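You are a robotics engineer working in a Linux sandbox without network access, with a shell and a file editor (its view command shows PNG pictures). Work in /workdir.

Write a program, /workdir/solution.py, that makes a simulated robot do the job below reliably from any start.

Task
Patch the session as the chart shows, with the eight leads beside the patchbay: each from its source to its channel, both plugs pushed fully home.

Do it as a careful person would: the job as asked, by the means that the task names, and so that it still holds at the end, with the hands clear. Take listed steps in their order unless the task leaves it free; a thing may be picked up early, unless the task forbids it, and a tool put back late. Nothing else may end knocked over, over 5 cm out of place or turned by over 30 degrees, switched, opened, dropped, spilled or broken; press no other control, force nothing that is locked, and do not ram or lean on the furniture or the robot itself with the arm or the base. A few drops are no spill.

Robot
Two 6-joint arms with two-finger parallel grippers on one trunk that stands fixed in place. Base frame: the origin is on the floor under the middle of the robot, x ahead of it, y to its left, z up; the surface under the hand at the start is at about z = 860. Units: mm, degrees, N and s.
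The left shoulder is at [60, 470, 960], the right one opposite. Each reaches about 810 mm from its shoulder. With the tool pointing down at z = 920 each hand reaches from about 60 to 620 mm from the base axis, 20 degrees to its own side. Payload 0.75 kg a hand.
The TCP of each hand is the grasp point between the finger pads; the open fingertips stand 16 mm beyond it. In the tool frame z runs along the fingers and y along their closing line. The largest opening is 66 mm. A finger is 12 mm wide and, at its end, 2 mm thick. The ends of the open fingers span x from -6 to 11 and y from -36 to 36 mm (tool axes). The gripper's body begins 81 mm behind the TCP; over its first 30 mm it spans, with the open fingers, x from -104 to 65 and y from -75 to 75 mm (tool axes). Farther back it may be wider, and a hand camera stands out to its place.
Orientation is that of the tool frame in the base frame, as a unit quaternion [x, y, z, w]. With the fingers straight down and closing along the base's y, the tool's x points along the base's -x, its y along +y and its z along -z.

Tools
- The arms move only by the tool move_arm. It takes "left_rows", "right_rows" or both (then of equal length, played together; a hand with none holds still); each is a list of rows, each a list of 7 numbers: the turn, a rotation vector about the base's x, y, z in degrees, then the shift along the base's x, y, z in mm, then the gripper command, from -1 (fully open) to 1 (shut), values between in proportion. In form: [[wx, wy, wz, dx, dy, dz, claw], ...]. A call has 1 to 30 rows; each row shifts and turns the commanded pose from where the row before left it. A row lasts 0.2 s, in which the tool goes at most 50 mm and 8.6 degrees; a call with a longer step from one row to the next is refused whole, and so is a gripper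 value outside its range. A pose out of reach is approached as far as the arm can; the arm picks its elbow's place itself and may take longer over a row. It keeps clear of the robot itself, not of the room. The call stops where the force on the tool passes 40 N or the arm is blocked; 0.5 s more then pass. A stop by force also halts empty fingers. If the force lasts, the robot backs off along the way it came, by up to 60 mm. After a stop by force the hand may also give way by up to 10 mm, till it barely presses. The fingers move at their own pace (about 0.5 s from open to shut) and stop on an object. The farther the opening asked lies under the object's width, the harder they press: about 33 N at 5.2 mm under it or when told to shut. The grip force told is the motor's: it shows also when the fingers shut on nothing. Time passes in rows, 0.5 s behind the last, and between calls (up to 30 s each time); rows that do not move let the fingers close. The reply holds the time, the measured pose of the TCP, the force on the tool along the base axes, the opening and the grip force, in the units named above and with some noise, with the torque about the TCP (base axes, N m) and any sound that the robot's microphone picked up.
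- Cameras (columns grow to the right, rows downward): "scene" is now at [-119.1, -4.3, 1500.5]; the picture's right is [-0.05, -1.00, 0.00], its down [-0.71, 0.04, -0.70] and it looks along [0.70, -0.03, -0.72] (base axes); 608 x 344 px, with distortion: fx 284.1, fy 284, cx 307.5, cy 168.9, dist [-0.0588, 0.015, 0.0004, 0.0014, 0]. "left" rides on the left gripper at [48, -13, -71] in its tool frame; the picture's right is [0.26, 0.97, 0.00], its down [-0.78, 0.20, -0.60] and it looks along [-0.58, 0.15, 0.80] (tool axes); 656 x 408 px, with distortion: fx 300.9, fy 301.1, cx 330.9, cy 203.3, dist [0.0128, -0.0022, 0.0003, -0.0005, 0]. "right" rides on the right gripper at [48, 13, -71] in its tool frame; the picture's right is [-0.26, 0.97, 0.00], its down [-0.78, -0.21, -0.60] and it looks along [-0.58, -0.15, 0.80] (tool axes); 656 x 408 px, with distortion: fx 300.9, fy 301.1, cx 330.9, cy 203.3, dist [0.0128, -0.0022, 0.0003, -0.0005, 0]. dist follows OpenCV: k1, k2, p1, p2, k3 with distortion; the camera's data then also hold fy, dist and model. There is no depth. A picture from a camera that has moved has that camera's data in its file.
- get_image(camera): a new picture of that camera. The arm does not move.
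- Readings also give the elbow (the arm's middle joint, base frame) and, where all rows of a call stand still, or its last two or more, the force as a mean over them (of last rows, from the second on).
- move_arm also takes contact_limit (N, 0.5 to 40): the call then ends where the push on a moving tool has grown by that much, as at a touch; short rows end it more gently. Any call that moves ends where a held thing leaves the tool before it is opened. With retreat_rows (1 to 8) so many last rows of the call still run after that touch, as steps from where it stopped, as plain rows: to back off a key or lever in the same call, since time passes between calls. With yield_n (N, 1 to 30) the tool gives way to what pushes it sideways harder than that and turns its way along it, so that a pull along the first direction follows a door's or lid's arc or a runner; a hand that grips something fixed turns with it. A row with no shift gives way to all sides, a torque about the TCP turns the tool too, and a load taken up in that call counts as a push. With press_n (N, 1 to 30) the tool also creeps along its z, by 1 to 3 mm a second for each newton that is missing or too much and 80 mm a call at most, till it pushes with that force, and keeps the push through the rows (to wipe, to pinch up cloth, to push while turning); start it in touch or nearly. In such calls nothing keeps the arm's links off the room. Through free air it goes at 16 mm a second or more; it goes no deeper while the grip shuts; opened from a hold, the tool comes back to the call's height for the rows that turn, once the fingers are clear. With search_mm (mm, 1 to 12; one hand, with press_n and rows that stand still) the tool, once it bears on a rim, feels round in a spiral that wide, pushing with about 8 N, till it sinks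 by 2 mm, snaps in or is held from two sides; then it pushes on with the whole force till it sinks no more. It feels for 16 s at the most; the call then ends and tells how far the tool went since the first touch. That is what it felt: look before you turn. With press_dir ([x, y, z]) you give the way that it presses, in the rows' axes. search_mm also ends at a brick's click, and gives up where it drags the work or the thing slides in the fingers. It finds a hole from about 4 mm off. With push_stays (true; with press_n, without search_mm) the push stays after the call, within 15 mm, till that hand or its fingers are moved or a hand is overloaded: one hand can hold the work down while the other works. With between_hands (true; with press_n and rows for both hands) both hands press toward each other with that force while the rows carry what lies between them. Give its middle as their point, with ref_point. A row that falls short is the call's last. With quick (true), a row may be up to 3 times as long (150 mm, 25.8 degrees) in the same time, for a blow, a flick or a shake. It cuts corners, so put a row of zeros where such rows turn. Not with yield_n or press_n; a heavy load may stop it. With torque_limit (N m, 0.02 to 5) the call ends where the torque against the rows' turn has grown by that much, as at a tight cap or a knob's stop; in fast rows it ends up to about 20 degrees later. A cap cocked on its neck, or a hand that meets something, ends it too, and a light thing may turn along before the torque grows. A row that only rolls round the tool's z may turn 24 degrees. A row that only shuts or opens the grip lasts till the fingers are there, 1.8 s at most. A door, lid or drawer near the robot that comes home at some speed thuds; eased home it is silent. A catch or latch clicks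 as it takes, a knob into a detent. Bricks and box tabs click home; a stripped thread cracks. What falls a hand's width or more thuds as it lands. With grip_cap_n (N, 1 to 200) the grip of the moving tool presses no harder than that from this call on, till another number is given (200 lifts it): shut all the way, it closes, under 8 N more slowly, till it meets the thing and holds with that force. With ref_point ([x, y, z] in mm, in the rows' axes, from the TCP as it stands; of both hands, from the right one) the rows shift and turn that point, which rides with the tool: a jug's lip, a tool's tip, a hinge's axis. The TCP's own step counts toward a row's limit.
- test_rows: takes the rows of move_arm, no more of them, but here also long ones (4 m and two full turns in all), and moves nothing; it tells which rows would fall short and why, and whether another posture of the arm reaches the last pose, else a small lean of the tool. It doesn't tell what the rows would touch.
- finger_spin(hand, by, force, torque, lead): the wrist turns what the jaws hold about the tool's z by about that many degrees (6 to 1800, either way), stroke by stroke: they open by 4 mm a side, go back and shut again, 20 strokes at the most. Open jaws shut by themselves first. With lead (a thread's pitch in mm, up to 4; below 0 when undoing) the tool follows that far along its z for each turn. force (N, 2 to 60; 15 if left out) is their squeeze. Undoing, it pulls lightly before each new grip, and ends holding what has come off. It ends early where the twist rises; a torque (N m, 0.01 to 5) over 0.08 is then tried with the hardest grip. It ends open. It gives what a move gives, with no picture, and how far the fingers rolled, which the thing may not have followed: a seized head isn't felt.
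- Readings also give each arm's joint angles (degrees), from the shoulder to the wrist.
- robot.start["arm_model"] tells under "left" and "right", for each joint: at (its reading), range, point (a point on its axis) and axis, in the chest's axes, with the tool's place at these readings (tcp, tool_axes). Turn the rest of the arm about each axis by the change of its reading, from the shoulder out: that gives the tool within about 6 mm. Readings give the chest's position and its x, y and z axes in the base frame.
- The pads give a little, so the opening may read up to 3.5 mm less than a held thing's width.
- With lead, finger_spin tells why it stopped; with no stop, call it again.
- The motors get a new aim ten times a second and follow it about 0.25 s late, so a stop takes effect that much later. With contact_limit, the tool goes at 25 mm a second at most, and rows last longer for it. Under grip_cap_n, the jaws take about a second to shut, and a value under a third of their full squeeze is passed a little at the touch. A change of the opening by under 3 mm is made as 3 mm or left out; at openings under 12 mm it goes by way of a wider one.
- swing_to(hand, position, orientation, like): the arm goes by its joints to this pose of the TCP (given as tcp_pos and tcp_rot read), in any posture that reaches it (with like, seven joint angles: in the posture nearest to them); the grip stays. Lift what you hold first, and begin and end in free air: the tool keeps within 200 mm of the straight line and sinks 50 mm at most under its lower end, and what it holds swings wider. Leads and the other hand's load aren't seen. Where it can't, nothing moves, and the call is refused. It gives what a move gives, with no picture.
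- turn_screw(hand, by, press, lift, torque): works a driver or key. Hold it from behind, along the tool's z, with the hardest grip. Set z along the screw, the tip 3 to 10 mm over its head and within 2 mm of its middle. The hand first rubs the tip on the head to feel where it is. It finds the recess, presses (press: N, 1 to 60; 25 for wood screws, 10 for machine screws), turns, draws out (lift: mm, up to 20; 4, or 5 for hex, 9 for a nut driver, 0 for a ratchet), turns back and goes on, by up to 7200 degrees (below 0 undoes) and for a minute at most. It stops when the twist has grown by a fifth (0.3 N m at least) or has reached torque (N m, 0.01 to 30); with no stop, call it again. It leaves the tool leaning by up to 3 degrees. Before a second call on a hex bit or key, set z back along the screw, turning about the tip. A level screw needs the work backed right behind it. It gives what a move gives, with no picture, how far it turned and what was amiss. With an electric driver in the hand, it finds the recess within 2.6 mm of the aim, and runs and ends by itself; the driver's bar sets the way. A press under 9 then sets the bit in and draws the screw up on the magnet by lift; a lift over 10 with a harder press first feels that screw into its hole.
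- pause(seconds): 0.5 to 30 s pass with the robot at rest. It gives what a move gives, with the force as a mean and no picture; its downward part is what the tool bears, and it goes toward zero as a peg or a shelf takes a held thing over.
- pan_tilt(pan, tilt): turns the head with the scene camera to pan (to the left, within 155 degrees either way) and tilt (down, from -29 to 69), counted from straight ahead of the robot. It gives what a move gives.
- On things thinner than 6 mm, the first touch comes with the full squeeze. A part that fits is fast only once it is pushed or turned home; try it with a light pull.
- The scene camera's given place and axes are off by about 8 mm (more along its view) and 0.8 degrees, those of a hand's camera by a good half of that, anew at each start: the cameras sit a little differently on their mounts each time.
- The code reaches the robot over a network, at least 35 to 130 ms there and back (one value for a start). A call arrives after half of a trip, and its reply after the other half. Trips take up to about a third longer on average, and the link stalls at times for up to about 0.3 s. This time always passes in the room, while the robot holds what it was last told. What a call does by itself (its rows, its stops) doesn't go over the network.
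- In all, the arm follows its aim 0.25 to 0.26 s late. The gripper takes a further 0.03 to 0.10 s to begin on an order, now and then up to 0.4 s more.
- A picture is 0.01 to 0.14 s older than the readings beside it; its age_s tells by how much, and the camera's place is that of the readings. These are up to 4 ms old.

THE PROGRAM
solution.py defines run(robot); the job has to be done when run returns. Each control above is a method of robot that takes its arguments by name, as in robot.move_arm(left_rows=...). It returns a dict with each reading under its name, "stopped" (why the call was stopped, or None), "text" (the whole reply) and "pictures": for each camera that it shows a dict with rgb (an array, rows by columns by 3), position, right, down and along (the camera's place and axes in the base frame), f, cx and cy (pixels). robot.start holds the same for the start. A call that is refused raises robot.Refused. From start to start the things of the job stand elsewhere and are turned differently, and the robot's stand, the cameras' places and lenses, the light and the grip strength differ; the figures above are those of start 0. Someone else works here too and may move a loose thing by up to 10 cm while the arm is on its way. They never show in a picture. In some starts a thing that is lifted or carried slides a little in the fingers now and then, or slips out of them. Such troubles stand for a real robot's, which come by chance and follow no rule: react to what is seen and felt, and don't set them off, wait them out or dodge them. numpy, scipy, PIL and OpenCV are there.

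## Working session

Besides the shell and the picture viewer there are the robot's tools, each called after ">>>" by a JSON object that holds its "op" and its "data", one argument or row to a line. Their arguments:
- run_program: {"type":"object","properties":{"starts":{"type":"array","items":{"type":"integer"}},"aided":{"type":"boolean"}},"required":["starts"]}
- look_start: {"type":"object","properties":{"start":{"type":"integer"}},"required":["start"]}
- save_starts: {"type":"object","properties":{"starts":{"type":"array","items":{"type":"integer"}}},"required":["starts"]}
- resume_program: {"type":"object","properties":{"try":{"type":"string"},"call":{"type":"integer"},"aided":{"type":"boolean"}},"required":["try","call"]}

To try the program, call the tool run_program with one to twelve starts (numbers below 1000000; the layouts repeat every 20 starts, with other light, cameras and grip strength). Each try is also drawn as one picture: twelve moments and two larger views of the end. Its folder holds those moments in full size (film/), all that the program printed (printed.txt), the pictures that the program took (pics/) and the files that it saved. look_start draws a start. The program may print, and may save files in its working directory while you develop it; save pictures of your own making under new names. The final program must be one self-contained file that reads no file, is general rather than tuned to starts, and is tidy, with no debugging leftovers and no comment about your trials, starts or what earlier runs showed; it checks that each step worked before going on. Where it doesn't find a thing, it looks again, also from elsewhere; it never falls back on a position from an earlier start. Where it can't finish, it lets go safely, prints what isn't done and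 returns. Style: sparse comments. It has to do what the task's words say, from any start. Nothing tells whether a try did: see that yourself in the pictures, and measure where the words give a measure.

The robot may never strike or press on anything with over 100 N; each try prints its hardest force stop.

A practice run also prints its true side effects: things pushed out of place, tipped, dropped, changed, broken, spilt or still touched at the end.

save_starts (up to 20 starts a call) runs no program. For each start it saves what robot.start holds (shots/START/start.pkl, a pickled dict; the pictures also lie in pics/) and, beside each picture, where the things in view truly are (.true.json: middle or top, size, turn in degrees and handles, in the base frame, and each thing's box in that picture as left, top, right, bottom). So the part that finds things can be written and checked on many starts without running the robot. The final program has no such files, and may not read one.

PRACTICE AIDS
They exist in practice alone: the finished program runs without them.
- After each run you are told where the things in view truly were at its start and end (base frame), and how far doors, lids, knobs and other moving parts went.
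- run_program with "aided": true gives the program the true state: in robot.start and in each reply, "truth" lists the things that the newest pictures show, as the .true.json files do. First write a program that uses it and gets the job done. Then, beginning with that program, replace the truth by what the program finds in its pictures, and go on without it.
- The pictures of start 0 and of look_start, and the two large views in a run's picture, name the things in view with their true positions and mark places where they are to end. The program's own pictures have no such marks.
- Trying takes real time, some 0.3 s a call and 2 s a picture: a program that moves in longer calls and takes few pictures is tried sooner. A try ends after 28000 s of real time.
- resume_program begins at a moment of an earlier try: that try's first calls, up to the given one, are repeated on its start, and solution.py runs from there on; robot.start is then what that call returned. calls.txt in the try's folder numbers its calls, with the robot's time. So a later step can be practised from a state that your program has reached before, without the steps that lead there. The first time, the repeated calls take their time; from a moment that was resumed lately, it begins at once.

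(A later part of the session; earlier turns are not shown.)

```bash
cd /workdir; cat src/p5_job.py
```

```text
CHART = {"red": (1, 3), "blue": (2, 1), "yellow": (3, 5), "green": (4, 2),
         "orange": (5, 7), "white": (6, 4), "purple": (7, 8), "pink": (8, 6)}
JACKS = list(product(("source", "channel"), range(1, 9)))
# Where a plug's middle lies in the tool's frame when the fingers hold its body, or bear on it from behind.
PAD, BEYOND = np.array([5.5, 0.0, 9.0]), np.array([16.8, 0.0, 28.8])
GRIP_ANGLE, PARKED_DEPTH, HOME_DEPTH, SEATED_HEIGHT, DOUBTED = 28.0, 17.0, TIP - COLLAR, 19.5, 0.5
SPAN, SURE, ANGLES = 200.0, 0.43, (6.0, 38.0)


def gripped(angle, middle=np.array([4.0, 0.0, 10.0])):
    return Plug(middle, np.array([np.sin(np.radians(angle)), 0.0, np.cos(np.radians(angle))]))


def poised(held, bearing, tip):
    """The tool's pose that holds a plug upright with its tip at a point."""
    axes = upright(bearing, hand_angle(held))
    return tip - axes @ tip_of(held), axes


def wall_spots():
    """Places on the patchbay's front and cheeks, each with the bearing from which a plug is set against it."""
    spots = [(-BAY_HALF[0], y, 0) for y in range(-133, 134, 38)]
    for side in (1, -1):
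        spots += [(x, side * BAY_HALF[1], -side * bearing) for x, bearing in ((0, 90), (-30, 90), (-54, 110))]
        spots += [(-BAY_HALF[0], side * 159, side * 20)]
    return spots


def pivoting(held, point, bearing, lean, goal):
    """Poses that swing a held plug to `goal` degrees from the fingers, its tip pressed against a wall at a point."""
    ahead, poses = about_z(bearing) @ EX, []
    for share in np.linspace(0, 1, 8):
        now = lean * (1 - share ** 2)
        axes, plug = upright(bearing, now), gripped(now + (hand_angle(held) - lean) * (1 - share) + goal * share, held.middle)
        poses.append((point + ahead * (4 - 5 * share) - axes @ (tip_of(plug) - plug.axis * SHAFT_RADIUS), axes))
    return poses


def hand_points(gap):
    """Points on the fingers, the camera and the body of the gripper, in the tool's frame."""
    finger = ((16, 0, 11, 2), (4, -5, 15, 5), (-8, -8, 18, 8), (-20, -10, 22, 11), (-32, -12, 26, 14),
              (-45, -15, 30, 16), (-63, -20, 28, 22))
    points = [(x, k * (gap / 2 + out * share), z)
              for z, back, front, out in finger for x in (back, front) for k in (-1, 1) for share in (0, 1)]
    points += [(x, y, z) for x, z in ((45, -60), (55, -59), (64, -58), (71, -67), (78, -77)) for y in range(-33, 34, 11)]
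    points += product((-35, 35), (-42 - gap / 2, 42 + gap / 2), (-81,))
    points += product((-104, -70), (-25, 25), (-105, -135))
    return np.array(points + list(product((-45, 45), (-45, 45), (-200,))), float)


def outside_rod(points, first, last, radius):
    share = np.clip((points - first) @ (last - first) / np.sum((last - first) ** 2), 0, 1)
    return np.linalg.norm(points - first - share[..., None] * (last - first), axis=-1) - radius


def outside_fixtures(points, back):
    """Distance from the patchbay's sides, the chart behind it and the things at the back; floors may be touched."""
    x, y, z = np.moveaxis(points, -1, 0)
    bay = np.max([np.abs(x) - BAY_HALF[0], np.abs(y) - BAY_HALF[1], np.where(z > -1.5, z + 8, z)], 0)
    chart = np.max([0.3 * (z + BAY_HEIGHT) - 0.95 * (x - 85), y - 250, -200 - y, z - 250], 0)
    return np.min([bay, chart, np.maximum(back - x, z - 45), z + BAY_HEIGHT + 10], 0)


def goals_of(colour):
    return list(zip(("source", "channel"), CHART[colour]))


def winding(way):
    """By how many degrees a cord winds round the hand while its plugs, one after the other, go from jack to jack."""
    (first, one), (second, other) = way
    return sum(abs(wrap(heading(jack(*fixed) - jack(*end)) - heading(jack(*fixed) - jack(*start))))
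               for start, end, fixed in ((first, one, second), (second, other, one)))


def route(colour, side, seated, reach, barred=()):
    """The cheapest way for a lead that lies on one side: its cost and, plug by plug, the first jack and the goal.

    A plug that one hand can't bring to its goal is stood loosely in a free jack, from where it is taken on.
    The first plug stays near its own side, so that the second isn't dragged onto the panel."""
    standing, goals = [key for key in seated if seated[key] == colour], goals_of(colour)
    free = [key for key in JACKS if key not in seated and side in reach[key]]
    spots = {key: jack(*key) for key in JACKS}
    crowd = {key: sum(abs(key[1] - other[1]) + (key[0] != other[0]) <= 1 for other in seated) for key in JACKS}

    def stops(index, goal):
        options = []
        for key in standing[index:index + 1] or free:
            drag = np.interp(side * spots[key][1], (-95, -57, -19, 19, 57, 133), (12, 8, 2.5, 0.9, 0.1, 0)) * (index == 0)
            if index == len(standing) and key in barred:
                continue
            if key == goal:
                options.append((drag, key))
            elif key not in goals and reach[key] & reach[goal]:
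                way = abs(spots[key][1] - spots[goal][1]) / 400
                options.append((drag + 1.5 + way + 0.25 * crowd[key] + 0.3 * (key[0] == "source"), key))
        return sorted(options)[:6]

    ways = []
    for one, other in (goals, goals[::-1]):
        for (cost, first), (more, second) in product(stops(0, one), stops(1, other)):
            strain = max(np.linalg.norm(spots[first] - spots[second]) - SPAN, 0)
            if first != second and strain < 37:
                way = [(first, one), (second, other)]
                beyond = 0.8 * ((first[0], second[0]) == ("channel", "source"))
                ways.append((cost + more + beyond + strain / 4 + min(winding(way), winding(way[::-1])) / 120, way))
    return min(ways, default=(50, None))


def working_order(places, reach):
    """The order of the leads, given by their distances to the left: inner ones first, unless free jacks would run out."""
    @lru_cache(None)
    def best(left):
        seated = {key: colour for colour in places if colour not in left for key in goals_of(colour)}
        options = []
        for colour in left:
            between = sum(0 < places[other] / places[colour] < 1 for other in left)
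            cost, rest = best(tuple(other for other in left if other != colour))
            options.append((cost + 4 * between + route(colour, np.sign(places[colour]), seated, reach)[0], (colour,) + rest))
        return min(options, default=(0, ()))

    return best(tuple(places))[1]
```

```bash
cd /workdir; cat src/p6_job.py
```

```text
class Job:
    def __init__(self, robot):
        self.robot = robot
        self.hands = {1: Hand(robot, "left"), -1: Hand(robot, "right")}
        self.loose = {colour: [] for colour in CHART}
        self.seated, self.proud, self.reach, self.sides = {}, {}, {}, {}
        self.bay, self.setbacks = None, 0

    def standing(self, colour):
        return [key for key in self.seated if self.seated[key] == colour]

    def done(self, colour):
        return all(self.seated.get(key) == colour and not self.proud[key] for key in goals_of(colour))

    def anchor(self, colour, but=None):
        return next((jack(*key) for key in self.standing(colour) if key != but), None)

    def disturb(self, colour, but=None, more=()):
        """From here on, the places of the lead's loose plugs are mere guesses."""
        places = [*more, *(plug.middle for plug in self.loose[colour] if plug is not but)]
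        self.loose[colour] = [Plug(np.r_[place[:2], floor_at(place) + RADIUS], -EX, 0.0) for place in places]

    def clearance(self, place, axes, gap, but=None):
        """Distance of the hand from what it could hit, for one pose or many. The fingertips may slide along a wall."""
        points = place[..., None, :] + hand_points(gap) @ np.swapaxes(axes, -1, -2)
        rods = [(jack(*key), jack(*key) + UP * (height + self.proud[key]), radius)
                for key in self.seated if key is not but for height, radius in ((28, RADIUS), (42, 4))]
        for plug in sum(self.loose.values(), []):
            if plug is not but and np.linalg.norm(place - plug.middle, axis=-1).min() < 120:
                rods += [(plug.middle - 10 * plug.axis, plug.middle + 15 * plug.axis, RADIUS), (plug.middle, tip_of(plug), 2)]
        back = max(200, but.middle[0] + 80) if isinstance(but, Plug) else 200
        rooms = np.min([outside_fixtures(points, back)] + [outside_rod(points, *rod) for rod in rods], 0)
        return (rooms + np.interp(hand_points(gap)[:, 2], (-30, 4), (0, 6))).min(-1)

    def liked(self):
        """A turn of the hand that differs from try to try, so that what failed isn't just repeated."""
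        return (0, 30, -30)[self.setbacks % 3]

    def nearest_hand(self, spot):
        return min(self.hands.values(), key=lambda hand: np.linalg.norm(hand.shoulder() - spot) - hand.side * spot[1])

    def use(self, hand):
        """Takes the other hand out of the way."""
        other = self.hands[-hand.side]
        if other.side * other.pose()[0][1] < 290:
            self.rest(other)
        return hand

    def rest(self, hand):
        hand.rise(150)
        hand.go(hand.within_reach(np.array([-50, hand.side * 350, 170]), upright(hand.side * 140)), pace=48)

    def scene(self):
        return View(self.robot.get_image(camera="scene")["pictures"]["scene"])

    def bay_has_moved(self):
        view, (origin, yaw, _) = self.scene(), self.bay
        note("log", "bay", *find_bay(view), find_bay(view, origin, [yaw], (6, 6))[2])  #DEV
        return find_bay(view)[2] > max(find_bay(view, origin, [yaw], (6, 6))[2] + 0.12, 0.45)

    def look(self, hand):
        view = hand.look()
        if hand.marks < 6 and self.bay_has_moved():
            raise Trouble("the patchbay has moved")
        return view

    def set_out(self):
        """Finds the patchbay, sets each hand's readings right by it, and looks for the leads."""
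        for hand in self.hands.values():
            hand.rise(150)
            hand.go((hand.shoulder() + about_z(-15 * hand.side) @ [210, 0, 150], upright(180)), gap=OPEN)
        for pan in (25, -25, 0, 0):
            self.bay = find_bay(self.scene())
            note("log", "bay", *self.bay)  #DEV
            if self.bay[2] > 0.45:
                break
            self.robot.pan_tilt(pan=pan, tilt=48)
        else:
            raise Trouble("the patchbay is not to be seen")
        self.loose = {colour: [] for colour in CHART}
        for hand in self.hands.values():
            hand.expect_bay(*self.bay[:2])
            self.calibrate(hand)
            for distance in (275, 430):
                self.survey(hand, np.array([10, hand.side * distance, -43]), CHART)
        self.reach = {key: {side for side, hand in self.hands.items() if self.stance(hand, key, gripped(GRIP_ANGLE - 2), swings=np.zeros(1)) is not None}
                      for key in JACKS}
        for colour, plugs in sorted(self.loose.items(), key=lambda item: not item[1]):
            emptier = -1 if sum(np.sign(list(self.sides.values()))) > 0 else 1
            self.sides[colour] = np.mean([plug.middle[1] for plug in plugs]) if plugs else self.sides.get(colour, 400 * emptier)

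    def calibrate(self, hand):
        views = [hand.snap()]
        for bearing in (180, 150, 210):
            hand.go(hand.within_reach(np.array([-30, hand.side * 300, 140]), upright(bearing, -15)))
            views.append(hand.snap())
            shift = mount_shift([view.at(hand.mount.place, hand.mount.axes) for view in views], hand.gap)
            note("log", "mount", shift)  #DEV
            if shift is not None:
                hand.mount_shift = shift
                break
        for distance, height, bearing in ((160, 135, 80), (130, 170, 100), (190, 150, 60)):
            hand.go(hand.within_reach(np.array([-20, hand.side * distance, height]), upright(hand.side * bearing, -10)))
            view = hand.look(anew=True)
            if hand.marks:
                hand.white = hand.white + white_of(view)
                return
        raise Trouble("a hand's camera doesn't find the patchbay")

    def survey(self, hand, spot, colours, bearing=180):
        options = []
        for swing, lean in product(range(-120, 121, 30), (-15, 5)):
            axes = upright(bearing + swing, lean)
            place = spot - axes @ [-24, 0, 150]
            options.append((abs(swing - self.liked()) / 30 + (lean > 0) + max(25 - self.clearance(place, axes, OPEN), 0), place, axes))
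        for _, place, axes in sorted(options, key=lambda option: option[0]):
            if hand.joints_for(place, axes) is not None:
                hand.go(*hand.over_cords(place, axes), (place, axes), gap=OPEN, pace=48)
                return self.sight(hand.look(), colours, spot, 230)
        return []

    def sight(self, view, colours, around, within):
        """Notes the loose plugs that a view shows, and returns them."""
        def is_standing(plug, colour):
            ray = unit(plug.middle - view.place)
            return any(outside_rod(plug.middle, jack(*key), jack(*key) + UP * TIP, 10) < 0 or self.seated[key] == colour
                       and np.linalg.norm(np.cross(self.expected(key).middle - view.place, ray)) < 13 for key in self.seated)

        def confirmed(plug, colour):
            alike = [old.quality for old in self.loose[colour] if np.linalg.norm(plug.middle - old.middle) < 14 and plug.axis @ old.axis > 0.9]
            return plug._replace(quality=max([plug.quality] + alike))

        seen = []
        for colour in colours:
            fresh = [confirmed(plug, colour) for plug in loose_plugs(view, colour, around, within)]
            fresh = [plug for plug in fresh if plug.quality > SURE and not is_standing(plug, colour)]
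            note("plugs", view, colour, fresh)  #DEV
            old = [plug for plug in self.loose[colour]
                   if all(np.linalg.norm(plug.middle - new.middle) > 18 for new in fresh)]
            self.loose[colour] = (fresh + old)[:2 - len(self.standing(colour))]
            seen += [plug for plug in self.loose[colour] if any(plug is new for new in fresh)]
        return seen

    def find(self, colour):
        """The loose plugs of a lead, the one to be taken first ahead. Where it has been handled, they are looked for anew."""
        known, standing = self.loose[colour], self.standing(colour)
        if sum(plug.quality > SURE for plug in known) < 2:
            guess = max((plug.middle for plug in known), key=lambda middle: abs(middle[1]), default=np.array([0, self.sides[colour], -43]))
            for key in standing:
                away = (guess - jack(*key)) * [1, 1, 0]
                guess = guess - unit(away + 1e-6) * max(np.linalg.norm(away) - 210, 0)
            spots = [np.array([x, y, RADIUS + floor_at([x, y])]) for x in (-60, 100) for y in range(-480, 481, 120) if x < 0 or abs(y) > 200]
            spots = [spot for spot in spots if all(np.linalg.norm(spot - jack(*key)) < 280 for key in standing)]
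            spots = [guess] + sorted(spots, key=lambda spot: np.linalg.norm(spot - guess))
            for spot in spots[:3] if standing else spots:
                hand = self.use(self.nearest_hand(spot))
                if self.survey(hand, spot, [colour], hand.side * 120):
                    break
            self.loose[colour] = [plug for plug in self.loose[colour] if plug.quality > SURE]
        cramped = any(abs(plug.middle[1]) < 240 for plug in self.loose[colour])
        return sorted(self.loose[colour], key=lambda plug: abs(plug.middle[1]), reverse=not cramped)

    def grasp(self, hand, plug):
        """The tool's pose and opening for a loose plug, chosen to keep clear of what is around it, or None."""
        level, options = unit(np.cross(plug.axis + 1e-3 * EX, UP)), []
        level = unit(np.cross(np.cross(plug.axis, level), plug.axis))
        for angle, roll, skew in product((28, 40, 55, 65, 73, 81, 90, 100, 108), range(-180, 180, 10), (0, -12, 12)):
            axes = tool_axes(plug.axis, turn(plug.axis * np.radians(roll)) @ level, angle)
            slant = np.degrees(np.arccos(np.clip(-axes[2, 2], -1, 1)))
            if slant < 50:
                cost = 0.06 * angle + 1.5 * (angle > 30) + (slant / 25) ** 2 + 4 * abs(axes[2, 1]) + 0.2 * abs(skew)
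                options.append((cost, axes @ about_z(skew)))
        if not options:
            return None
        costs, axes = (np.array(part) for part in zip(*options))
        costs, choices = costs + min(self.setbacks, 3) * np.sin(axes[:, :2, 0] @ about_z(100 * self.setbacks)[0, :2] * 3), []
        for gap in (30, 22):
            corners = plug.middle + (hand_points(gap)[:8] - PAD) @ axes.swapaxes(1, 2)
            short = np.clip((floor_at(plug.middle) - corners[..., 2]).max(1), 0, None) / -axes[:, 2, 2]
            places = plug.middle - axes @ PAD - axes[..., 2] * short[:, None]
            room = np.min([self.clearance(places - axes[..., 2] * back, axes, gap, plug) for back in (0, 12, 30, 55)], 0)
            total = costs + 0.3 * (30 - gap) + np.clip(10 - room, 0, None) + 0.5 * short + 3 * np.clip(short - 4, 0, None)
            choices += [choice for choice in zip(total, room, places, axes, [gap] * len(axes)) if choice[1] > -0.7 * self.setbacks]
        for cost, room, place, axes, gap in sorted(choices, key=lambda choice: choice[0])[:300]:
            if all(hand.joints_for(place - axes[:, 2] * back, axes) is not None for back in (0, 30, 55)):
                note("log", "grasp", cost, room, gap, np.degrees(np.arccos(np.clip([axes[:, 2] @ plug.axis, -axes[2, 2]], -1, 1))))  #DEV
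                return place, axes, gap
        return None

    def pick(self, hand, colour, plug, grasp):
        for _ in range(2):
            place, axes, gap = grasp
            hover = hand.within_reach(place - axes[:, 2] * 55 + axes[:, 0] * 20 * (axes[:, 0] @ plug.axis) ** 2, axes)
            wide = next((wide for wide in (OPEN, 50) if self.clearance(*hover, wide, plug) > 8), 36)
            above = hand.within_reach(np.r_[hover[0][:2], max(hover[0][2] + 40, 85)], axes)
            hand.go(*hand.over_cords(*above), above, hover, gap=wide)
            seen = self.sight(hand.look(), [colour], plug.middle, 70)
            if not seen:
                self.disturb(colour)
                raise Trouble("a plug is not where it was")
            before, plug = plug, min(seen, key=lambda other: np.linalg.norm(other.middle - plug.middle))
            grasp = self.grasp(hand, plug)
            if grasp is None:
                raise Trouble("a plug can't be gripped where it lies")
            if np.linalg.norm(plug.middle - before.middle) < 25 and np.linalg.norm(turn_of(grasp[1] @ axes.T)) < 0.45:
                break
        place, axes, gap = grasp
        self.disturb(colour, but=plug)
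        hand.go(*[(place - axes[:, 2] * back, axes) for back in (50, 42, 28, 22, 14)], gap=gap, pace=14)
        hand.settle(place - UP, axes, matter=(1, 1, 0))
        hand.grip(0)
        self.take_up(hand, plug, 40 if floor_at(plug.middle) else 85, self.anchor(colour))
        for _ in range(2):
            if hand.force[2] < TUG - 1.5:
                note("log", "CAUGHT")  #DEV
                hand.go(hand.within_reach(hand.pose()[0] + [15, 10 * hand.side, 28], axes), pace=15)
        self.inspect(hand, colour, 4, 8)

    def take_up(self, hand, plug, height, anchor):
        place, axes = hand.pose()
        note("log", "picked at", axes.T @ (plug.middle - place))  #DEV
        if not hand.holds():
            raise Trouble("the fingers missed the plug")
        way = -plug.axis if plug.axis[2] < -0.95 else unit(UP - axes[:, 2])
        hand.go(*[hand.within_reach(place + way * rise, axes) for rise in (20, max(40, height - place[2]))], touching=True, pace=25)
        hand.hold(Plug(axes.T @ (plug.middle - place) * [1, 0, 1], unit(axes.T @ plug.axis * [1, 0, 1])), anchor)

    def inspect(self, hand, colour, slide, swing):
        """Measures anew how the plug sits in the fingers, if need be with the hand turned aside. Returns the view."""
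        for aside in (25, -50, 25):
            if not hand.holds():
                raise Trouble("the plug has slipped out")
            seen = hand.look()
            view = seen.within(*hand.pose())
            held = held_plug(view, colour, hand.held, slide, swing)
            sure = held.quality > (0.2 if np.linalg.norm(tip_of(held) - tip_of(hand.held)) < 1.5 * slide else 0.33)
            if held.quality < 0.4:
                other = max((held_plug(view, colour, gripped(angle), 7, 20) for angle in (-20, 20, 60, 100)), key=lambda plug: plug.quality)
                if other.quality > max(held.quality + 0.04, 0.33):
                    held, sure = other, True
            note("held", hand, view, colour, held)  #DEV
            if sure:
                hand.held = held
                return seen
            place, axes = hand.pose()
            hand.go(hand.within_reach(place + UP * 12, about_z(aside) @ axes))
        self.lay_down(hand, colour)
        raise Trouble("the plug can't be seen in the fingers")

    def lay_down(self, hand, colour):
        """Puts the held plug on the desk beside the patchbay, or before it where the cord is too short for that."""
        spot, axes = np.array([-10, hand.side * 235]), upright(hand.side * 120, -10)
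        for key in self.standing(colour):
            if np.linalg.norm(spot - jack(*key)[:2]) > SPAN + 20:
                spot, axes = np.array([-100, jack(*key)[1] + hand.side * 100]), upright(hand.side * 90)
< truncated lines 258-344 >
...     note("log", "   now wound", hand.wound)  #DEV
        if not ANGLES[0] < hand_angle(hand.held) < ANGLES[1] + 5:
            raise Trouble("the plug sits askew in the fingers")
        hand.go(at(9), pace=10)
        sweeps, before = [22, 32] * is_goal, np.zeros(3)
        for _ in range(11):
            views.append(self.look(hand))
            held = held_plug(views[-1].within(*hand.pose()), colour, hand.held, 2, 4)
            note("log", "   refit", tip_of(held) - tip_of(hand.held), held.quality, hand.marks)  #DEV
            if held.quality > 0.33 and np.linalg.norm(tip_of(held) - tip_of(hand.held)) > 1.8:
                hand.held = held
            off = hand.tip() - target
            note("tip", hand, colour, key)  #DEV
            if off[2] < -4 and np.linalg.norm(off[:2]) < 4:
                break
            self.mind_tether(hand, target, off, before)
            cord = self.cord_in_the_way(views, target) if sweeps and off[2] > 6 else None
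            views, before = [], off
            if cord:
                way, start = cord[0], cord[0] * min(cord[1] - 10, -4)
                end = way * min(sweeps.pop(0), 22 / max(abs(way[1]), 0.1))
                hand.go(at(7, start), at(1, start), at(1, end), at(9, end), at(9), pace=8)
            elif off[2] > 6 or np.linalg.norm(off[:2]) > 1.6:
                hand.go(at(3.5), pace=10, touching=off[2] < 1)
            else:
                hand.go(at(-9), pace=7)
        else:
            raise Trouble("the plug doesn't enter")
        hand.go(at(-PARKED_DEPTH), pace=5, push=7, touching=True)
        note("tip", hand, colour, key)  #DEV
        self.seated[key], self.proud[key] = colour, max(HOME_DEPTH + hand.tip()[2], 5)
        if is_goal:
            self.bear_down(hand, key, *at(-HOME_DEPTH), (26, 30, 33, 35, 35))
            if 0 < self.proud[key] < 6.5 and not self.setbacks % 2:
                self.draw_out(hand, key, self.expected(key))
                raise Trouble("something lies under the plug")
        else:
            hand.go(hand.pose(), touching=True)
        self.let_go(hand)

    def mind_tether(self, hand, target, off, before):
        """Gives in where the plug is held back the same way twice running, and bars the jacks that are as far."""
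        if min(np.linalg.norm(off[:2]), np.linalg.norm(before[:2])) > 4.5 and unit(off[:2]) @ unit(before[:2]) > 0.7:
            back, (place, axes) = unit(off * [1, 1, 0]), hand.pose()
            hand.barred |= {key for key in JACKS if (jack(*key) - target) @ back < 20}
            hand.go(hand.within_reach(place + back * 20 + UP * 15, axes), touching=True)
            raise Trouble("the plug is held back")

    def cord_in_the_way(self, views, target):
        """The way from a jack to a cord that would get under the plug's collar, and its distance, or None."""
        cords = [cord_beside(view, target, set(self.seated.values())) for view in views]
        note("log", "   cords", [(round(cord[0], 2), round(heading(cord[1])), float(cord[2])) for cord in cords])  #DEV
        cords = [cord for cord in cords if cord[0] > (0.3 if self.setbacks else 0.45) and cord[2] < 8.8]
        return max(cords, key=lambda cord: cord[0])[1:] if cords else None

    def let_go(self, hand):
        hand.held = None
        hand.grip(24)
        hand.withdraw()

    def expected(self, key):
        return Plug(jack(*key) + UP * (COLLAR + self.proud[key]), -UP, 0.0)

    def gauge(self, view, key, tolerance=1.8, sure=0.25):
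        """The plug in a jack as a view shows it, or else as it was left. Notes how far it stands proud."""
        plug = standing_plug(view, self.seated[key], jack(*key))
        note("standing", view, self.seated[key], key, plug)  #DEV
        height = plug.middle[2] - SEATED_HEIGHT
        if plug.quality < sure:
            return self.expected(key)
        self.proud[key] = height if height > tolerance else 0
        return plug

    def hover(self, hand, key):
        """Brings the open fingers over a standing plug. Returns the plug and the tool's axes for it."""
        held = gripped(GRIP_ANGLE, PAD)
        bearing = self.stance(hand, key, held, self.anchor(self.seated[key], key))
        if bearing is None:
            self.reach[key] = self.reach[key] - {hand.side} or {-hand.side}
            raise Trouble("a jack is out of reach")
        place, axes = poised(held, bearing, jack(*key) - UP * PARKED_DEPTH)
        near = hand.within_reach(place - axes[:, 2] * 50, axes)
        above = hand.within_reach(np.r_[near[0][:2], 140], axes)
        detour = [*hand.over_cords(*above), above] if np.linalg.norm(hand.pose()[0] - near[0]) > 55 else []
        hand.go(*detour, near, gap=28, pace=48)
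        return self.gauge(self.look(hand), key), axes

    def close_at(self, hand, place, axes):
        hand.go((place - axes[:, 2] * 22, axes), (place - axes[:, 2] * 12, axes), gap=28, pace=14)
        hand.settle(place, axes)
        hand.grip(0)

    def pull(self, hand, key):
        """Takes a plug out of the jack in which it stands."""
        plug, axes = self.hover(hand, key)
        self.close_at(hand, plug.middle - axes @ PAD, axes)
        if hand.gap < 6 and not plug.quality:
            self.disturb(self.seated.pop(key), more=[plug.middle])
        self.draw_out(hand, key, plug)

    def draw_out(self, hand, key, plug):
        heard = hand.heard
        self.take_up(hand, plug, 0, self.anchor(self.seated.get(key), key))
        hand.heard = heard
        del self.seated[key]

    def press(self, colour):
        """Pushes a standing plug home: the fingers shut on its boot and bear on its body. One that won't go is taken out."""
        key, hand = min(((key, self.hands[side]) for key in self.standing(colour) if self.proud[key] for side in self.reach[key]),
                        key=lambda pair: np.linalg.norm(pair[1].pose()[0] - jack(*pair[0])))
        plug, axes = self.hover(self.use(hand), key)
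        if not self.proud[key]:
            return hand.withdraw()
        self.close_at(hand, plug.middle - axes @ BEYOND + UP * 4, axes)
        note("log", "closed at", hand.pose()[0] + hand.pose()[1] @ BEYOND - plug.middle, "gap", hand.gap)  #DEV
        self.bear_down(hand, key, jack(*key) + UP * COLLAR - axes @ BEYOND, axes, (26, 30, 33, 35, 36, 37, 37))
        self.let_go(hand)
        if self.proud[key]:
            self.pull(hand, key)
            raise Trouble("the plug doesn't go home")

    def bear_down(self, hand, key, home, axes, forces):
        """Rocks a plug down, harder each time, till it is home. How far it still stands proud is seen, or else felt."""
        snaps, push, aside = hand.heard.count("snap"), 16, np.zeros(3)
        for force in forces:
            aim = home + aside + UP * max(hand.pose()[0][2] - home[2] - 10, -3)
            try:
                hand.go(*[(aim + 1.5 * step, axes) for step in (EX, EY, -EX, -EY, 0)], pace=10, push=push, touching=True)
                felt = np.linalg.norm(hand.force)
            except Trouble:
                felt = 43
            view, off, snapped = hand.look(), hand.pose()[0] - home, hand.heard.count("snap") > snaps
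            down = felt > 32 and -6 < off[2] < (-0.5 if hand.held else 5)
            self.proud[key] = 0 if snapped or down else max(off[2] + 2, 2)
            self.gauge(view, key, 1.8 if snapped else 1.0, 0.2)
            note("log", "   pushed", off, round(push), aside, snapped, self.proud[key])  #DEV
            if snapped or off[2] < -9 or felt > 30 and not self.proud[key]:
                break
            aside = np.clip(aside - 0.7 * off * [1, 1, 0], -4, 4)
            push = min(push + np.clip(force - felt, -10, 7), force - 3)
        hand.go(hand.pose(), touching=True)

    def tow(self, colour):
        """Draws a lead onto the desk by its standing plug, so that the loose one comes to lie in the open."""
        key = self.standing(colour)[0]
        hand = self.use(min((self.hands[side] for side in self.reach[key]), key=lambda hand: -hand.side * self.sides[colour]))
        self.pull(hand, key)
        way = [np.r_[jack(*key)[:2], 190], (-20, hand.side * 300, 190), (-20, hand.side * 420, 90), (-10, hand.side * 400, 10)]
        poses = [hand.within_reach(*poised(hand.held, hand.inward(np.array(tip)), np.array(tip))) for tip in way]
        hand.go(*poses, pace=25, grip_cap_n=14)
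        hand.grip(0, grip_cap_n=200)
        self.sides[colour], self.loose[colour] = hand.side * 300, []
        self.inspect(hand, colour, 4, 10)

    def place(self, hand, colour):
        """Sets the held plug into the next jack of the lead's route."""
        goal = GRIP_ANGLE - 8
        while way := route(colour, hand.side, self.seated, self.reach, hand.barred)[1]:
            note("log", "route", way)  #DEV
            key, angle = way[len(self.standing(colour))][0], hand_angle(hand.held)
            if ANGLES[0] < angle < ANGLES[1]:
                bearing = self.stance(hand, key, hand.held, hand.anchor)
                if bearing is not None:
                    return self.insert(hand, colour, key, bearing)
                hand.barred.add(key)
            elif ANGLES[1] <= angle < 118 and goal > 5 and self.straighten(hand, colour, key, goal):
                goal -= 6
            else:
                break
        self.lay_down(hand, colour)
        raise Trouble("the plug has to be gripped anew")

    def shift(self, colour):
        """Takes a plug that stands in a spare jack on to its goal."""
        standing, goals, moves = self.standing(colour), goals_of(colour), []
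        for key, (goal, other_goal) in product(standing, (goals, goals[::-1])):
            if key not in goals and goal not in self.seated and self.reach[key] & self.reach[goal]:
                other = next((other for other in standing if other != key), other_goal)
                cost = winding([(key, goal), (other, other_goal)]) + 3 * max(np.linalg.norm(jack(*goal) - jack(*other)) - SPAN, 0)
                moves.append((cost + 300 * (not self.reach[other] & self.reach[other_goal]), key, goal))
        if not moves:
            raise Trouble("a goal is taken or out of reach")
        _, key, goal = min(moves)
        hand = self.use(min((self.hands[side] for side in self.reach[key] & self.reach[goal]),
                            key=lambda hand: np.linalg.norm(hand.shoulder() - jack(*goal))))
        self.pull(hand, key)
        bearing = self.stance(hand, goal, hand.held, hand.anchor)
        if bearing is None:
            self.reach[goal] = self.reach[goal] - {hand.side} or {-hand.side}
            raise Trouble("a jack is out of reach")
        self.insert(hand, colour, goal, bearing)

    def advance(self, colour):
        """Moves one plug of the lead a stage on."""
        standing = self.standing(colour)
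        for hand in self.hands.values():
            if hand.held:
                return self.place(hand, colour)
        if len(standing) == 2:
            return self.press(colour) if set(standing) == set(goals_of(colour)) else self.shift(colour)
        for plug in self.find(colour):
            hand = self.nearest_hand(plug.middle)
            if route(colour, hand.side, self.seated, self.reach)[1] is None:
                return self.tow(colour) if set(standing) & set(goals_of(colour)) else self.shift(colour)
            grasp = self.grasp(hand, plug)
            if grasp:
                return self.pick(self.use(hand), colour, plug, grasp)
        if not standing:
            self.disturb(colour)
            raise Trouble("no plug of the lead can be gripped")
        self.tow(colour)

    def recover(self, colour):
        """Gets the hands clear after a step that failed, and finds the patchbay anew if it has moved."""
        for hand in self.hands.values():
            with suppress(Trouble):
                if hand.held and not hand.holds():
                    hand.held = None
                    self.disturb(colour, more=[hand.pose()[0]])
                if hand.gap < 20:
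                    hand.grip(0 if hand.held else 26, grip_cap_n=200)
                hand.rise(90)
        with suppress(Trouble):
            if self.bay_has_moved():
                self.empty_hands(colour)
                self.set_out()

    def empty_hands(self, colour):
        for hand in self.hands.values():
            if hand.held:
                with suppress(Trouble):
                    self.lay_down(hand, colour)
            if hand.gap < 20:
                hand.held = None
                hand.grip(26, grip_cap_n=200)

    def patch(self, colour):
        self.setbacks = 0
        for _ in range(24):
            if self.done(colour) or self.setbacks > 9:
                break
            try:
                self.advance(colour)
            except Trouble as trouble:
                note("log", "TROUBLE", trouble)  #DEV
                self.setbacks += 1
                self.recover(colour)
            note("point", colour, self.proud and {key[0][0] + str(key[1]): self.seated[key][:2] + str(round(self.proud[key])) for key in self.seated})  #DEV
        self.empty_hands(colour)

    def review(self):
        """Looks the patchbay over. If a plug was heard to come out, those that can't be seen are put down for another push."""
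        unsure = {key for key in self.seated if not self.proud[key]}
        for y in (114, 38, -38, -114):
            place = np.array([-95, y, 105])
            hand = self.use(self.nearest_hand(place))
            pose = hand.within_reach(place, upright(180, 10))
            hand.go(*hand.over_cords(*pose), pose, gap=OPEN, pace=48)
            view = hand.look()
            unsure -= {key for key in unsure if abs(jack(*key)[1] - y) < 100 and self.gauge(view, key, 2.6, 0.3).quality}
        note("log", "unsure", unsure)  #DEV
        if any("pop" in hand.heard for hand in self.hands.values()):
            self.proud.update(dict.fromkeys(unsure, DOUBTED))

    def work(self):
        self.set_out()
        order = working_order(self.sides, self.reach)
        note("log", "order", order, {side: "".join(key[0][0] + str(key[1]) for key in JACKS if side in self.reach[key]) for side in (1, -1)})  #DEV
        note("point", "start")  #DEV
        self.patch_all(order)

    def patch_all(self, order):
        for lap in range(3):
            for colour in order:
                if not self.done(colour):
                    if self.bay_has_moved():
                        self.set_out()
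                    self.patch(colour)
            if lap == 0:
                with suppress(Trouble):
                    self.review()


def run(robot):
    job = Job(robot)
    try:
        job.work()
    except Trouble as trouble:
        print("Stopped:", trouble)
    for hand in job.hands.values():
        with suppress(Trouble):
            job.rest(hand)
    left = [colour for colour in CHART if not job.done(colour)]
    print("Not patched: " + ", ".join(left) if left else "All eight leads are patched.")
```

```bash
cd /workdir; sed -n 252,346p src/p6_job.py
```

```text
    def lay_down(self, hand, colour):
        """Puts the held plug on the desk beside the patchbay, or before it where the cord is too short for that."""
        spot, axes = np.array([-10, hand.side * 235]), upright(hand.side * 120, -10)
        for key in self.standing(colour):
            if np.linalg.norm(spot - jack(*key)[:2]) > SPAN + 20:
                spot, axes = np.array([-100, jack(*key)[1] + hand.side * 100]), upright(hand.side * 90)
        place = np.r_[spot, 7 - BAY_HEIGHT + max(-(axes @ tip_of(hand.held))[2], 15)]
        hand.rise(110)
        hand.go(hand.within_reach(np.r_[spot, 110], axes), hand.within_reach(place, axes))
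        hand.grip(24, grip_cap_n=200)
        hand.held = None
        self.disturb(colour, more=[place])
        hand.rise(70)

    def straighten(self, hand, colour, key, goal):
        """Swings the plug toward the line of the fingers, by its tip against a side of the patchbay. Tells whether it could."""
        held, anchors, options = hand.held, [jack(*key) + UP * 50 for key in self.standing(colour)], []
        leans = {max(hand_angle(held) + dip - 90, 0): dip for dip in (0, 10, 20, 30)}
        for (x, y, bearing), z, lean in product(wall_spots(), (-32, -22), leans):
            poses = pivoting(held, np.array([x, y, z]), bearing, lean, goal)
            place, axes = poses[0]
            room = self.clearance(*map(np.array, zip(*poses)), 12).min()
            boot = place + axes @ (held.middle + held.axis * (BOOT - 12))
            stretch = max((np.linalg.norm(boot - anchor) for anchor in anchors), default=0)
            cost = ((30 - leans[lean]) / 12) ** 2 + 0.6 * max(7 - room, 0) + 0.08 * (z + 32) + 0.5 * (bearing % 90 > 0)
            cost += np.linalg.norm(place - hand.pose()[0]) / 100 + np.linalg.norm(place - jack(*key)) / 200
            cost += max(stretch - 220, 0) / 8 if anchors else 2 * (abs(bearing) < 45)
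            if room > -1 and stretch < 250:
                options.append((cost, room, leans[lean], poses, about_z(bearing) @ -EX))
        for cost, room, dip, poses, out in sorted(options, key=lambda option: option[0]):
            (place, axes), (last, last_axes) = poses[0], poses[-1]
            before = [(place + out * 22 + UP * 60, axes), (place + out * 20 + UP * 10, axes), (place + out * 18, axes)]
            after = [(last, last_axes), (last, last_axes), (last + out * 12 + UP * 5, last_axes), (last + out * 14 + UP * 45, last_axes)]
            if all(hand.joints_for(*pose) is not None for pose in before[:1] + poses[::3] + after[-1:]):
                break
        else:
            return False
        note("log", "pivot", cost, room, dip, place + axes @ tip_of(held), goal)  #DEV
        hand.go(*hand.over_panel(*before[0]), *before)
        hand.go(*poses, pace=10, grip_cap_n=10)
        hand.held = gripped(goal + 7, held.middle)
        hand.go(*after, touching=True, pace=25, grip_cap_n=200)
        self.inspect(hand, colour, 4, 12)
        return True

    def stance(self, hand, key, held, anchor=None, swings=np.arange(-60, 61, 10)):
        """The bearing from which the hand holds a plug upright in a jack, clear of the plugs around it, or None."""
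        target, coils, sweeps = jack(*key), 0 * swings, 0 * swings
        bearings = hand.inward(target) + swings
        if anchor is not None:
            coils = wound(anchor, target, upright(hand.inward(target))) - swings
            coils, sweeps = hand.winding_to(target, swings) if hand.held else (wrap(coils), sweeps)
        rooms = np.array([self.clearance(*poised(held, bearing, target - UP * HOME_DEPTH), 24, key) for bearing in bearings])
        costs = 0.05 * np.abs(swings - self.liked()) + np.clip(10 - rooms, 0, None)
        costs += 0.07 * np.clip(np.abs(coils) - 125, 0, None) + 0.01 * np.abs(sweeps)
        for bearing in bearings[np.argsort(costs)]:
            if all(hand.joints_for(*poised(held, bearing, target + UP * z)) is not None for z in (25, -36)):
                return bearing
        return None

    def detour(self, hand, colour, target, bearing):
        """Points on the way to a jack that keep the cord from falling behind the patchbay or winding round the hand."""
        here = hand.pose()[0]
        if hand.anchor is None:
            trails = any(plug.middle[0] > -20 for plug in self.loose[colour])
            return [np.array([-120, hand.side * 205, 0])] * bool(trails and hand.side * here[1] > 160)
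        first, sweep = heading(here - hand.anchor), hand.winding_to(target, bearing - hand.inward(target))[1]
        note("log", "wound", hand.wound, *hand.winding_to(target, bearing - hand.inward(target)), "swing", bearing - hand.inward(target))  #DEV
        shares = np.linspace(0, 1, int(abs(sweep) / 75) + 2)[1:-1] if abs(sweep) > 130 else []
        return [hand.anchor + about_z(first + sweep * share) @ EX * 58 for share in shares]

    def carry(self, hand, colour, target, bearing):
        """Takes the held plug to just over a jack, no higher than the plugs on the way ask."""
        here, way = hand.tip(), self.detour(hand, colour, target, bearing)
        crowded = any(outside_rod(jack(*key), here * [1, 1, 0], target * [1, 1, 0] + 1e-3, 55) < 0 for key in self.seated)
        high = bool(crowded and np.linalg.norm((here - target)[:2]) > 15 or way and self.seated)
        place, axes = hand.pose()
        height = 75 if high else 25
        poses = [(place + UP * (height - 10 - here[2]), axes)] * bool(here[2] < height - 15)
        tips = [np.r_[point[:2], 75] for point in way] + [target + UP * height] * high + [target + UP * 24]
        poses += [poised(hand.held, bearing, tip) for tip in tips]
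        hand.go(*[hand.within_reach(*pose) for pose in poses])

    def insert(self, hand, colour, key, bearing):
        """Sets the held plug into a jack: home if that is its goal, else short of the catch."""
        target, is_goal = jack(*key), key in goals_of(colour)

        def at(z, aside=0):
            return poised(hand.held, bearing, target + aside + UP * z)

        self.carry(hand, colour, target, bearing)
        views = [self.inspect(hand, colour, 3, 6)]
        note("log", "   now wound", hand.wound)  #DEV
        if not ANGLES[0] < hand_angle(hand.held) < ANGLES[1] + 5:
            raise Trouble("the plug sits askew in the fingers")
```

```bash
cd /workdir; cat src/p4_hand.py
```

```text
SLACK = np.radians([0.29, 0.6, 0.4, 0.12, 0.1, 0.2])
COMPLIANCE = np.radians([0.4, 0.28, 0.217, 1.0, 0.53, 1.8])
FLEX = np.radians(0.35)
OPEN, TUG = 66.0, -10.5


class Trouble(Exception):
    """A step did not work and has to be taken again."""


def tool_axes(axis, closing, angle):
    """Axes of a tool that holds a plug at `angle` degrees to its fingers, the tip on the camera's side."""
    cos, sin, normal = np.cos(np.radians(angle)), np.sin(np.radians(angle)), np.cross(axis, closing)
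    return np.array([axis * sin - normal * cos, closing, axis * cos + normal * sin]).T


def upright(bearing, lean=0.0):
    """Axes of a tool that points down, its camera toward `bearing`, leaning away from the camera by `lean`."""
    return tool_axes(-UP, about_z(bearing) @ -EY, lean)


def wound(anchor, place, axes):
    """By how many degrees a cord, which leaves the fingers away from the camera, goes round them to get to a jack."""
    return wrap(heading(anchor - place) - heading(axes[:, 1]) + 90)


class Hand:
    """One arm, moved in the patchbay's frame. A Kalman filter keeps track of what its readings are off by."""

    def __init__(self, robot, name):
        start = robot.start
        self.robot, self.name, self.side = robot, name, 1 if name == "left" else -1
        self.chain = Chain(start["arm_model"][name], np.array(start["chest position"]), start["chest axes"])
        self.slack, self.claw = np.zeros(6), -1.0
        self.held, self.heard, self.barred = None, "", set()
        self.anchor, self.wound = None, 0.0
        self.read(start)
        self.mount = View(start["pictures"][name]).within(*self.chain.forward(self.joints)[:2])
        self.mount_shift, self.white, self.aim = np.zeros(3), np.array([0.09, -0.1]), self.joints
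        self.expect_bay([380.0, 0.0, 910.0], 0.0)

    def expect_bay(self, origin, yaw):
        """State: the patchbay's origin and heading, then the lasting and the passing offsets of the joints."""
        self.state = np.r_[origin, np.radians([yaw, 0, 1.0, -1.3, 0, 0, 0]), np.zeros(6)]
        self.doubt = np.diag(np.r_[10, 10, 4, np.radians([1.5, 1.5, 1.0, 1.2, 2.5, 2.5, 2.5]), np.full(6, FLEX)] ** 2)

    def read(self, reply):
        place, axes = reply[self.name + "_tcp_pos"], Rotation.from_quat(reply[self.name + "_tcp_rot"]).as_matrix()
        self.joints = self.chain.solve(place, axes, np.radians(reply[self.name + "_joint angles"])[JOINTS])[0]
        self.gap, self.force = reply[self.name + "_finger_gap"], np.array(reply[self.name + "_contact_force"])

    def frame(self):
        return self.state[:3], turn(UP * self.state[3]), self.state[4:10] + self.state[10:]

    def pose(self, joints=None):
        origin, frame, offsets = self.frame()
        place, axes, _ = self.chain.forward((self.joints if joints is None else joints) + offsets)
        return frame.T @ (place - origin), frame.T @ axes

    def joints_for(self, place, axes, seed=None):
        """Joint angles that bring the tool to a pose, or None where it is out of reach."""
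        origin, frame, offsets = self.frame()
        joints = self.chain.reach(origin + frame @ place, frame @ axes, None if seed is None else seed + offsets)
        return None if joints is None else joints - offsets

    def shoulder(self):
        origin, frame, _ = self.frame()
        return frame.T @ (self.chain.points[1] - origin)

    def inward(self, place):
        """Bearing from a place to the shoulder."""
        return heading(self.shoulder() - place)

    def within_reach(self, place, axes):
        """The pose, with the tool raised away from the shoulder as far as is needed to reach it."""
        hinge = unit(np.cross(UP, self.shoulder() - place))
        for angle in np.radians(np.arange(0, 100, 4)):
            if self.joints_for(place, turn(hinge * angle) @ axes) is not None:
                return place, turn(hinge * angle) @ axes
        raise Trouble("a place is out of reach")

    def path(self, poses, pace):
        """Joint angles row by row: straight lines between the poses, turning as the joints would."""
        path = [self.joints]
        for place, axes in poses:
            first, last = path[-1], self.joints_for(place, axes)
            if last is None:
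                raise Trouble("a place is out of reach")
            begin = self.pose(first)[0]
            turns = [self.pose(first + (last - first) * share)[1] for share in np.linspace(0, 1, 7)]
            swing = 6 * max(np.degrees(np.linalg.norm(turn_of(b @ a.T))) for a, b in zip(turns, turns[1:]))
            count = int(max(np.linalg.norm(place - begin) / pace, swing / 7.5)) + 1
            for share in np.arange(1, count + 1) / count:
                blend = first + (last - first) * share
                straight = self.joints_for(begin + (place - begin) * share, self.pose(blend)[1], blend)
                path.append(blend if straight is None else straight)
        return path

    def hold(self, plug, anchor):
        """Notes a plug that has been taken up, and the jack in which the other end of its lead stands, if any."""
        self.held, self.anchor, self.barred = plug, anchor, set()
        self.wound = 0.0 if anchor is None else wound(anchor, *self.pose())

    def winding_to(self, target, swings):
        """For each swing of the hand at a jack, how far the cord ends wound round it, and how far the way there leads
        round the lead's other plug: on the far side of it, if the cord would otherwise wind too far."""
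        sweep = wrap(heading(target - self.anchor) - heading(self.pose()[0] - self.anchor))
        path = self.path([self.within_reach(target + UP * 115, upright(self.inward(target), 28))], 100)
        coils = self.wound + sweep - wrap(np.diff([heading(self.pose(joints)[1][:, 1]) for joints in path])).sum() - swings
        laps = 360 * np.sign(coils) * (np.abs(coils) > 195)
        return coils - laps, sweep - laps

    def go(self, *poses, gap=None, pace=40.0, push=0.0, touching=False, **options):
        """Moves through the poses. Each joint is aimed ahead by its friction and by its share of a downward push."""
        path, rows = self.path(poses, pace), []
        note("path", self, path)  #DEV
        self.claw = self.claw if gap is None else 1 - 2 * gap / OPEN
        if self.held and self.anchor is not None:
            self.wound += wrap(np.diff([wound(self.anchor, *self.pose(joints)) for joints in path])).sum()
        place, axes, _ = self.chain.forward(self.aim if touching else self.joints + self.slack)
        for before, joints in zip(path, path[1:]):
            self.slack = np.clip(self.slack + 15 * (joints - before), -SLACK, SLACK)
            self.aim = joints + self.slack - COMPLIANCE * self.chain.forward(joints)[2][2] * push / 1000
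            next_place, next_axes, _ = self.chain.forward(self.aim)
            row = np.r_[np.degrees(turn_of(next_axes @ axes.T)), next_place - place]
            parts = int(max(np.linalg.norm(row[:3]) / 8.55, np.linalg.norm(row[3:]) / 49.5)) + 1
            rows += [row / parts] * parts
            place, axes = next_place, next_axes
        for first in range(0, len(rows), 30):
            reply = self.play(rows[first:first + 30], **options)
            if reply["stopped"]:
                raise Trouble("the arm was stopped")

    def settle(self, place, axes, matter=(1, 1, 1)):
        """A last short move, repeated where the joints' friction leaves the tool off along the axes that matter."""
        for _ in range(3):
            self.go((place, axes), pace=14)
            if np.linalg.norm((self.pose()[0] - place) * matter) < 2.5 or self.force[2] > 12:
                return

    def withdraw(self):
        """Backs the open fingers out from among the cords. If a loop hangs on them, they go down and turn out of it."""
        place, axes = self.pose()
        way = -axes[:, 2] if axes[2, 2] < -0.7 else UP
        low, high = (place + way * max((height - place[2]) / way[2], 5) for height in (72, 125))
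        for swing in np.array([0, 70, -70, 110]) * (1 if self.wound > 0 else -1):
            spin = about_z(swing)
            turned = (low, low + spin @ (high - low), low + spin @ (high - low) + UP * 25)
            with suppress(Trouble):
                if swing:
                    self.go(self.within_reach(low, self.pose()[1]), self.within_reach(low, spin @ axes), gap=16, pace=30)
                self.go(*[self.within_reach(point, spin @ axes) for point in turned], pace=30)
                if self.force[2] > TUG:
                    return
            note("log", "SNAG", swing)  #DEV

    def rise(self, height):
        """Backs out along the fingers and goes up to a height, unless the tool is there already."""
        if not self.held and floor_at(self.pose()[0]) == 0 and self.pose()[0][2] < 100:
            self.withdraw()
        place, axes = self.pose()
        if place[2] < height - 10:
            back = place + (UP if self.held else -axes[:, 2]) * min(25, height - place[2])
            self.go(self.within_reach(back, axes), self.within_reach(np.r_[back[:2], height], axes))

    def over_cords(self, place, axes):
        """Poses on the way to another that keep the empty hand above the cords on the panel."""
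        here, here_axes = self.pose()
        over = [abs(end[1]) < BAY_HALF[1] + 15 for end in (here, place)]
        if not any(over) and here[1] * place[1] > 0 or np.linalg.norm((here - place)[:2]) < 30:
            return []
        return [self.within_reach(np.r_[end[:2], 150], turned) for end, turned, needed in
                ((here, here_axes, over[0] or not over[1]), (place, axes, over[1] or not over[0])) if needed and end[2] < 135]

    def over_panel(self, place, axes):
        """Poses on the way to another that keep a held plug above those in the panel, if the way leads across it."""
        here, here_axes = self.pose()
        if not floor_at(np.linspace(here, place, 12)).max() == 0:
            return []
        return [self.within_reach(np.r_[end[:2], 115], turned) for end, turned in ((here, here_axes), (place, axes))]

    def play(self, rows, **options):
        rows = [[*map(float, row), self.claw] for row in rows]
        try:
            reply = self.robot.move_arm(**{self.name + "_rows": rows}, **options)
        except self.robot.Refused as refusal:
            raise Trouble("a move was refused") from refusal
        self.take_in(reply)
        if reply["stopped"]:
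            self.slack, self.aim = np.zeros(6), self.joints
        return reply

    def take_in(self, reply):
        before = self.joints
        self.read(reply)
        self.heard += str(reply.get("heard") or "")
        keep = np.exp(-0.03 - np.linalg.norm(self.joints - before) / 0.7)
        decay = np.r_[np.ones(10), np.full(6, keep)]
        self.state = self.state * decay
        self.doubt = self.doubt * np.outer(decay, decay) + np.diag((1 - decay ** 2) * FLEX ** 2)

    def grip(self, gap, **options):
        self.claw = 1 - 2 * gap / OPEN
        return self.play([np.zeros(6)], **options)

    def holds(self):
        return 9.5 < self.gap < 15.5

    def tip(self):
        place, axes = self.pose()
        return place + axes @ tip_of(self.held)

    def camera(self, view):
        place, axes = self.pose()
        return view.at(place + axes @ (self.mount.place + self.mount_shift), axes @ self.mount.axes)

    def snap(self):
        reply = self.robot.get_image(camera=self.name)
        self.heard += str(reply.get("heard") or "")
        view = View(reply["pictures"][self.name], self.white)
        axes = view.axes @ self.mount.axes.T
        self.joints = self.chain.solve(view.place - axes @ self.mount.place, axes, self.joints)[0]
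        return self.camera(view)

    def look(self, anew=False):
        """A new view in the patchbay's frame, corrected by the panel where it shows. The patchbay may have been jogged."""
        view = self.snap()
        _, frame, offsets = self.frame()
        jacobian = self.chain.forward(self.joints + offsets)[2]
        shifts, turns = frame.T @ jacobian[:3], frame.T @ jacobian[3:]
        by_joint = np.vstack([shifts + np.cross(turns.T, view.place - self.pose()[0]).T, turns])
        by_state = np.c_[np.vstack([-frame.T, np.zeros((3, 3))]), -np.r_[np.cross(UP, view.place), UP], by_joint, by_joint]
        state, prior, self.marks = self.state, self.doubt, 0
        for jog, needed in ((0.02, 3), (1.0, 10)):
            loosened = prior + np.diag(np.r_[6, 6, 0, 0.025, np.zeros(12)] * jog) ** 2
            doubt = by_state @ loosened @ by_state.T + np.diag([0.01] * 3 + [1e-6] * 3)
            reach = float(np.clip(round(3 * np.sqrt(np.diag(doubt) @ [1, 1, 0, 2e4, 2e4, 0])), 5, 16))
            fit = register_anew(view, doubt) if anew else register(view, doubt, np.zeros(6), reach)
            if fit and fit[2] >= max(needed, 1.5 * self.marks + 2):
                nudge, left, self.marks, missed = fit
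                gain = loosened @ by_state.T @ np.linalg.inv(doubt)
                self.state, self.doubt = state + gain @ nudge, loosened - gain @ (doubt - left) @ gain.T
                note("log", "   look jogged", fit[2:]) if jog == 1 else None  #DEV
                if self.marks > 0.4 * missed:
                    break
        note("look", self, view, self.camera(view), reach, self.marks and (0, 0, self.marks, missed))  #DEV
        return self.camera(view)
```

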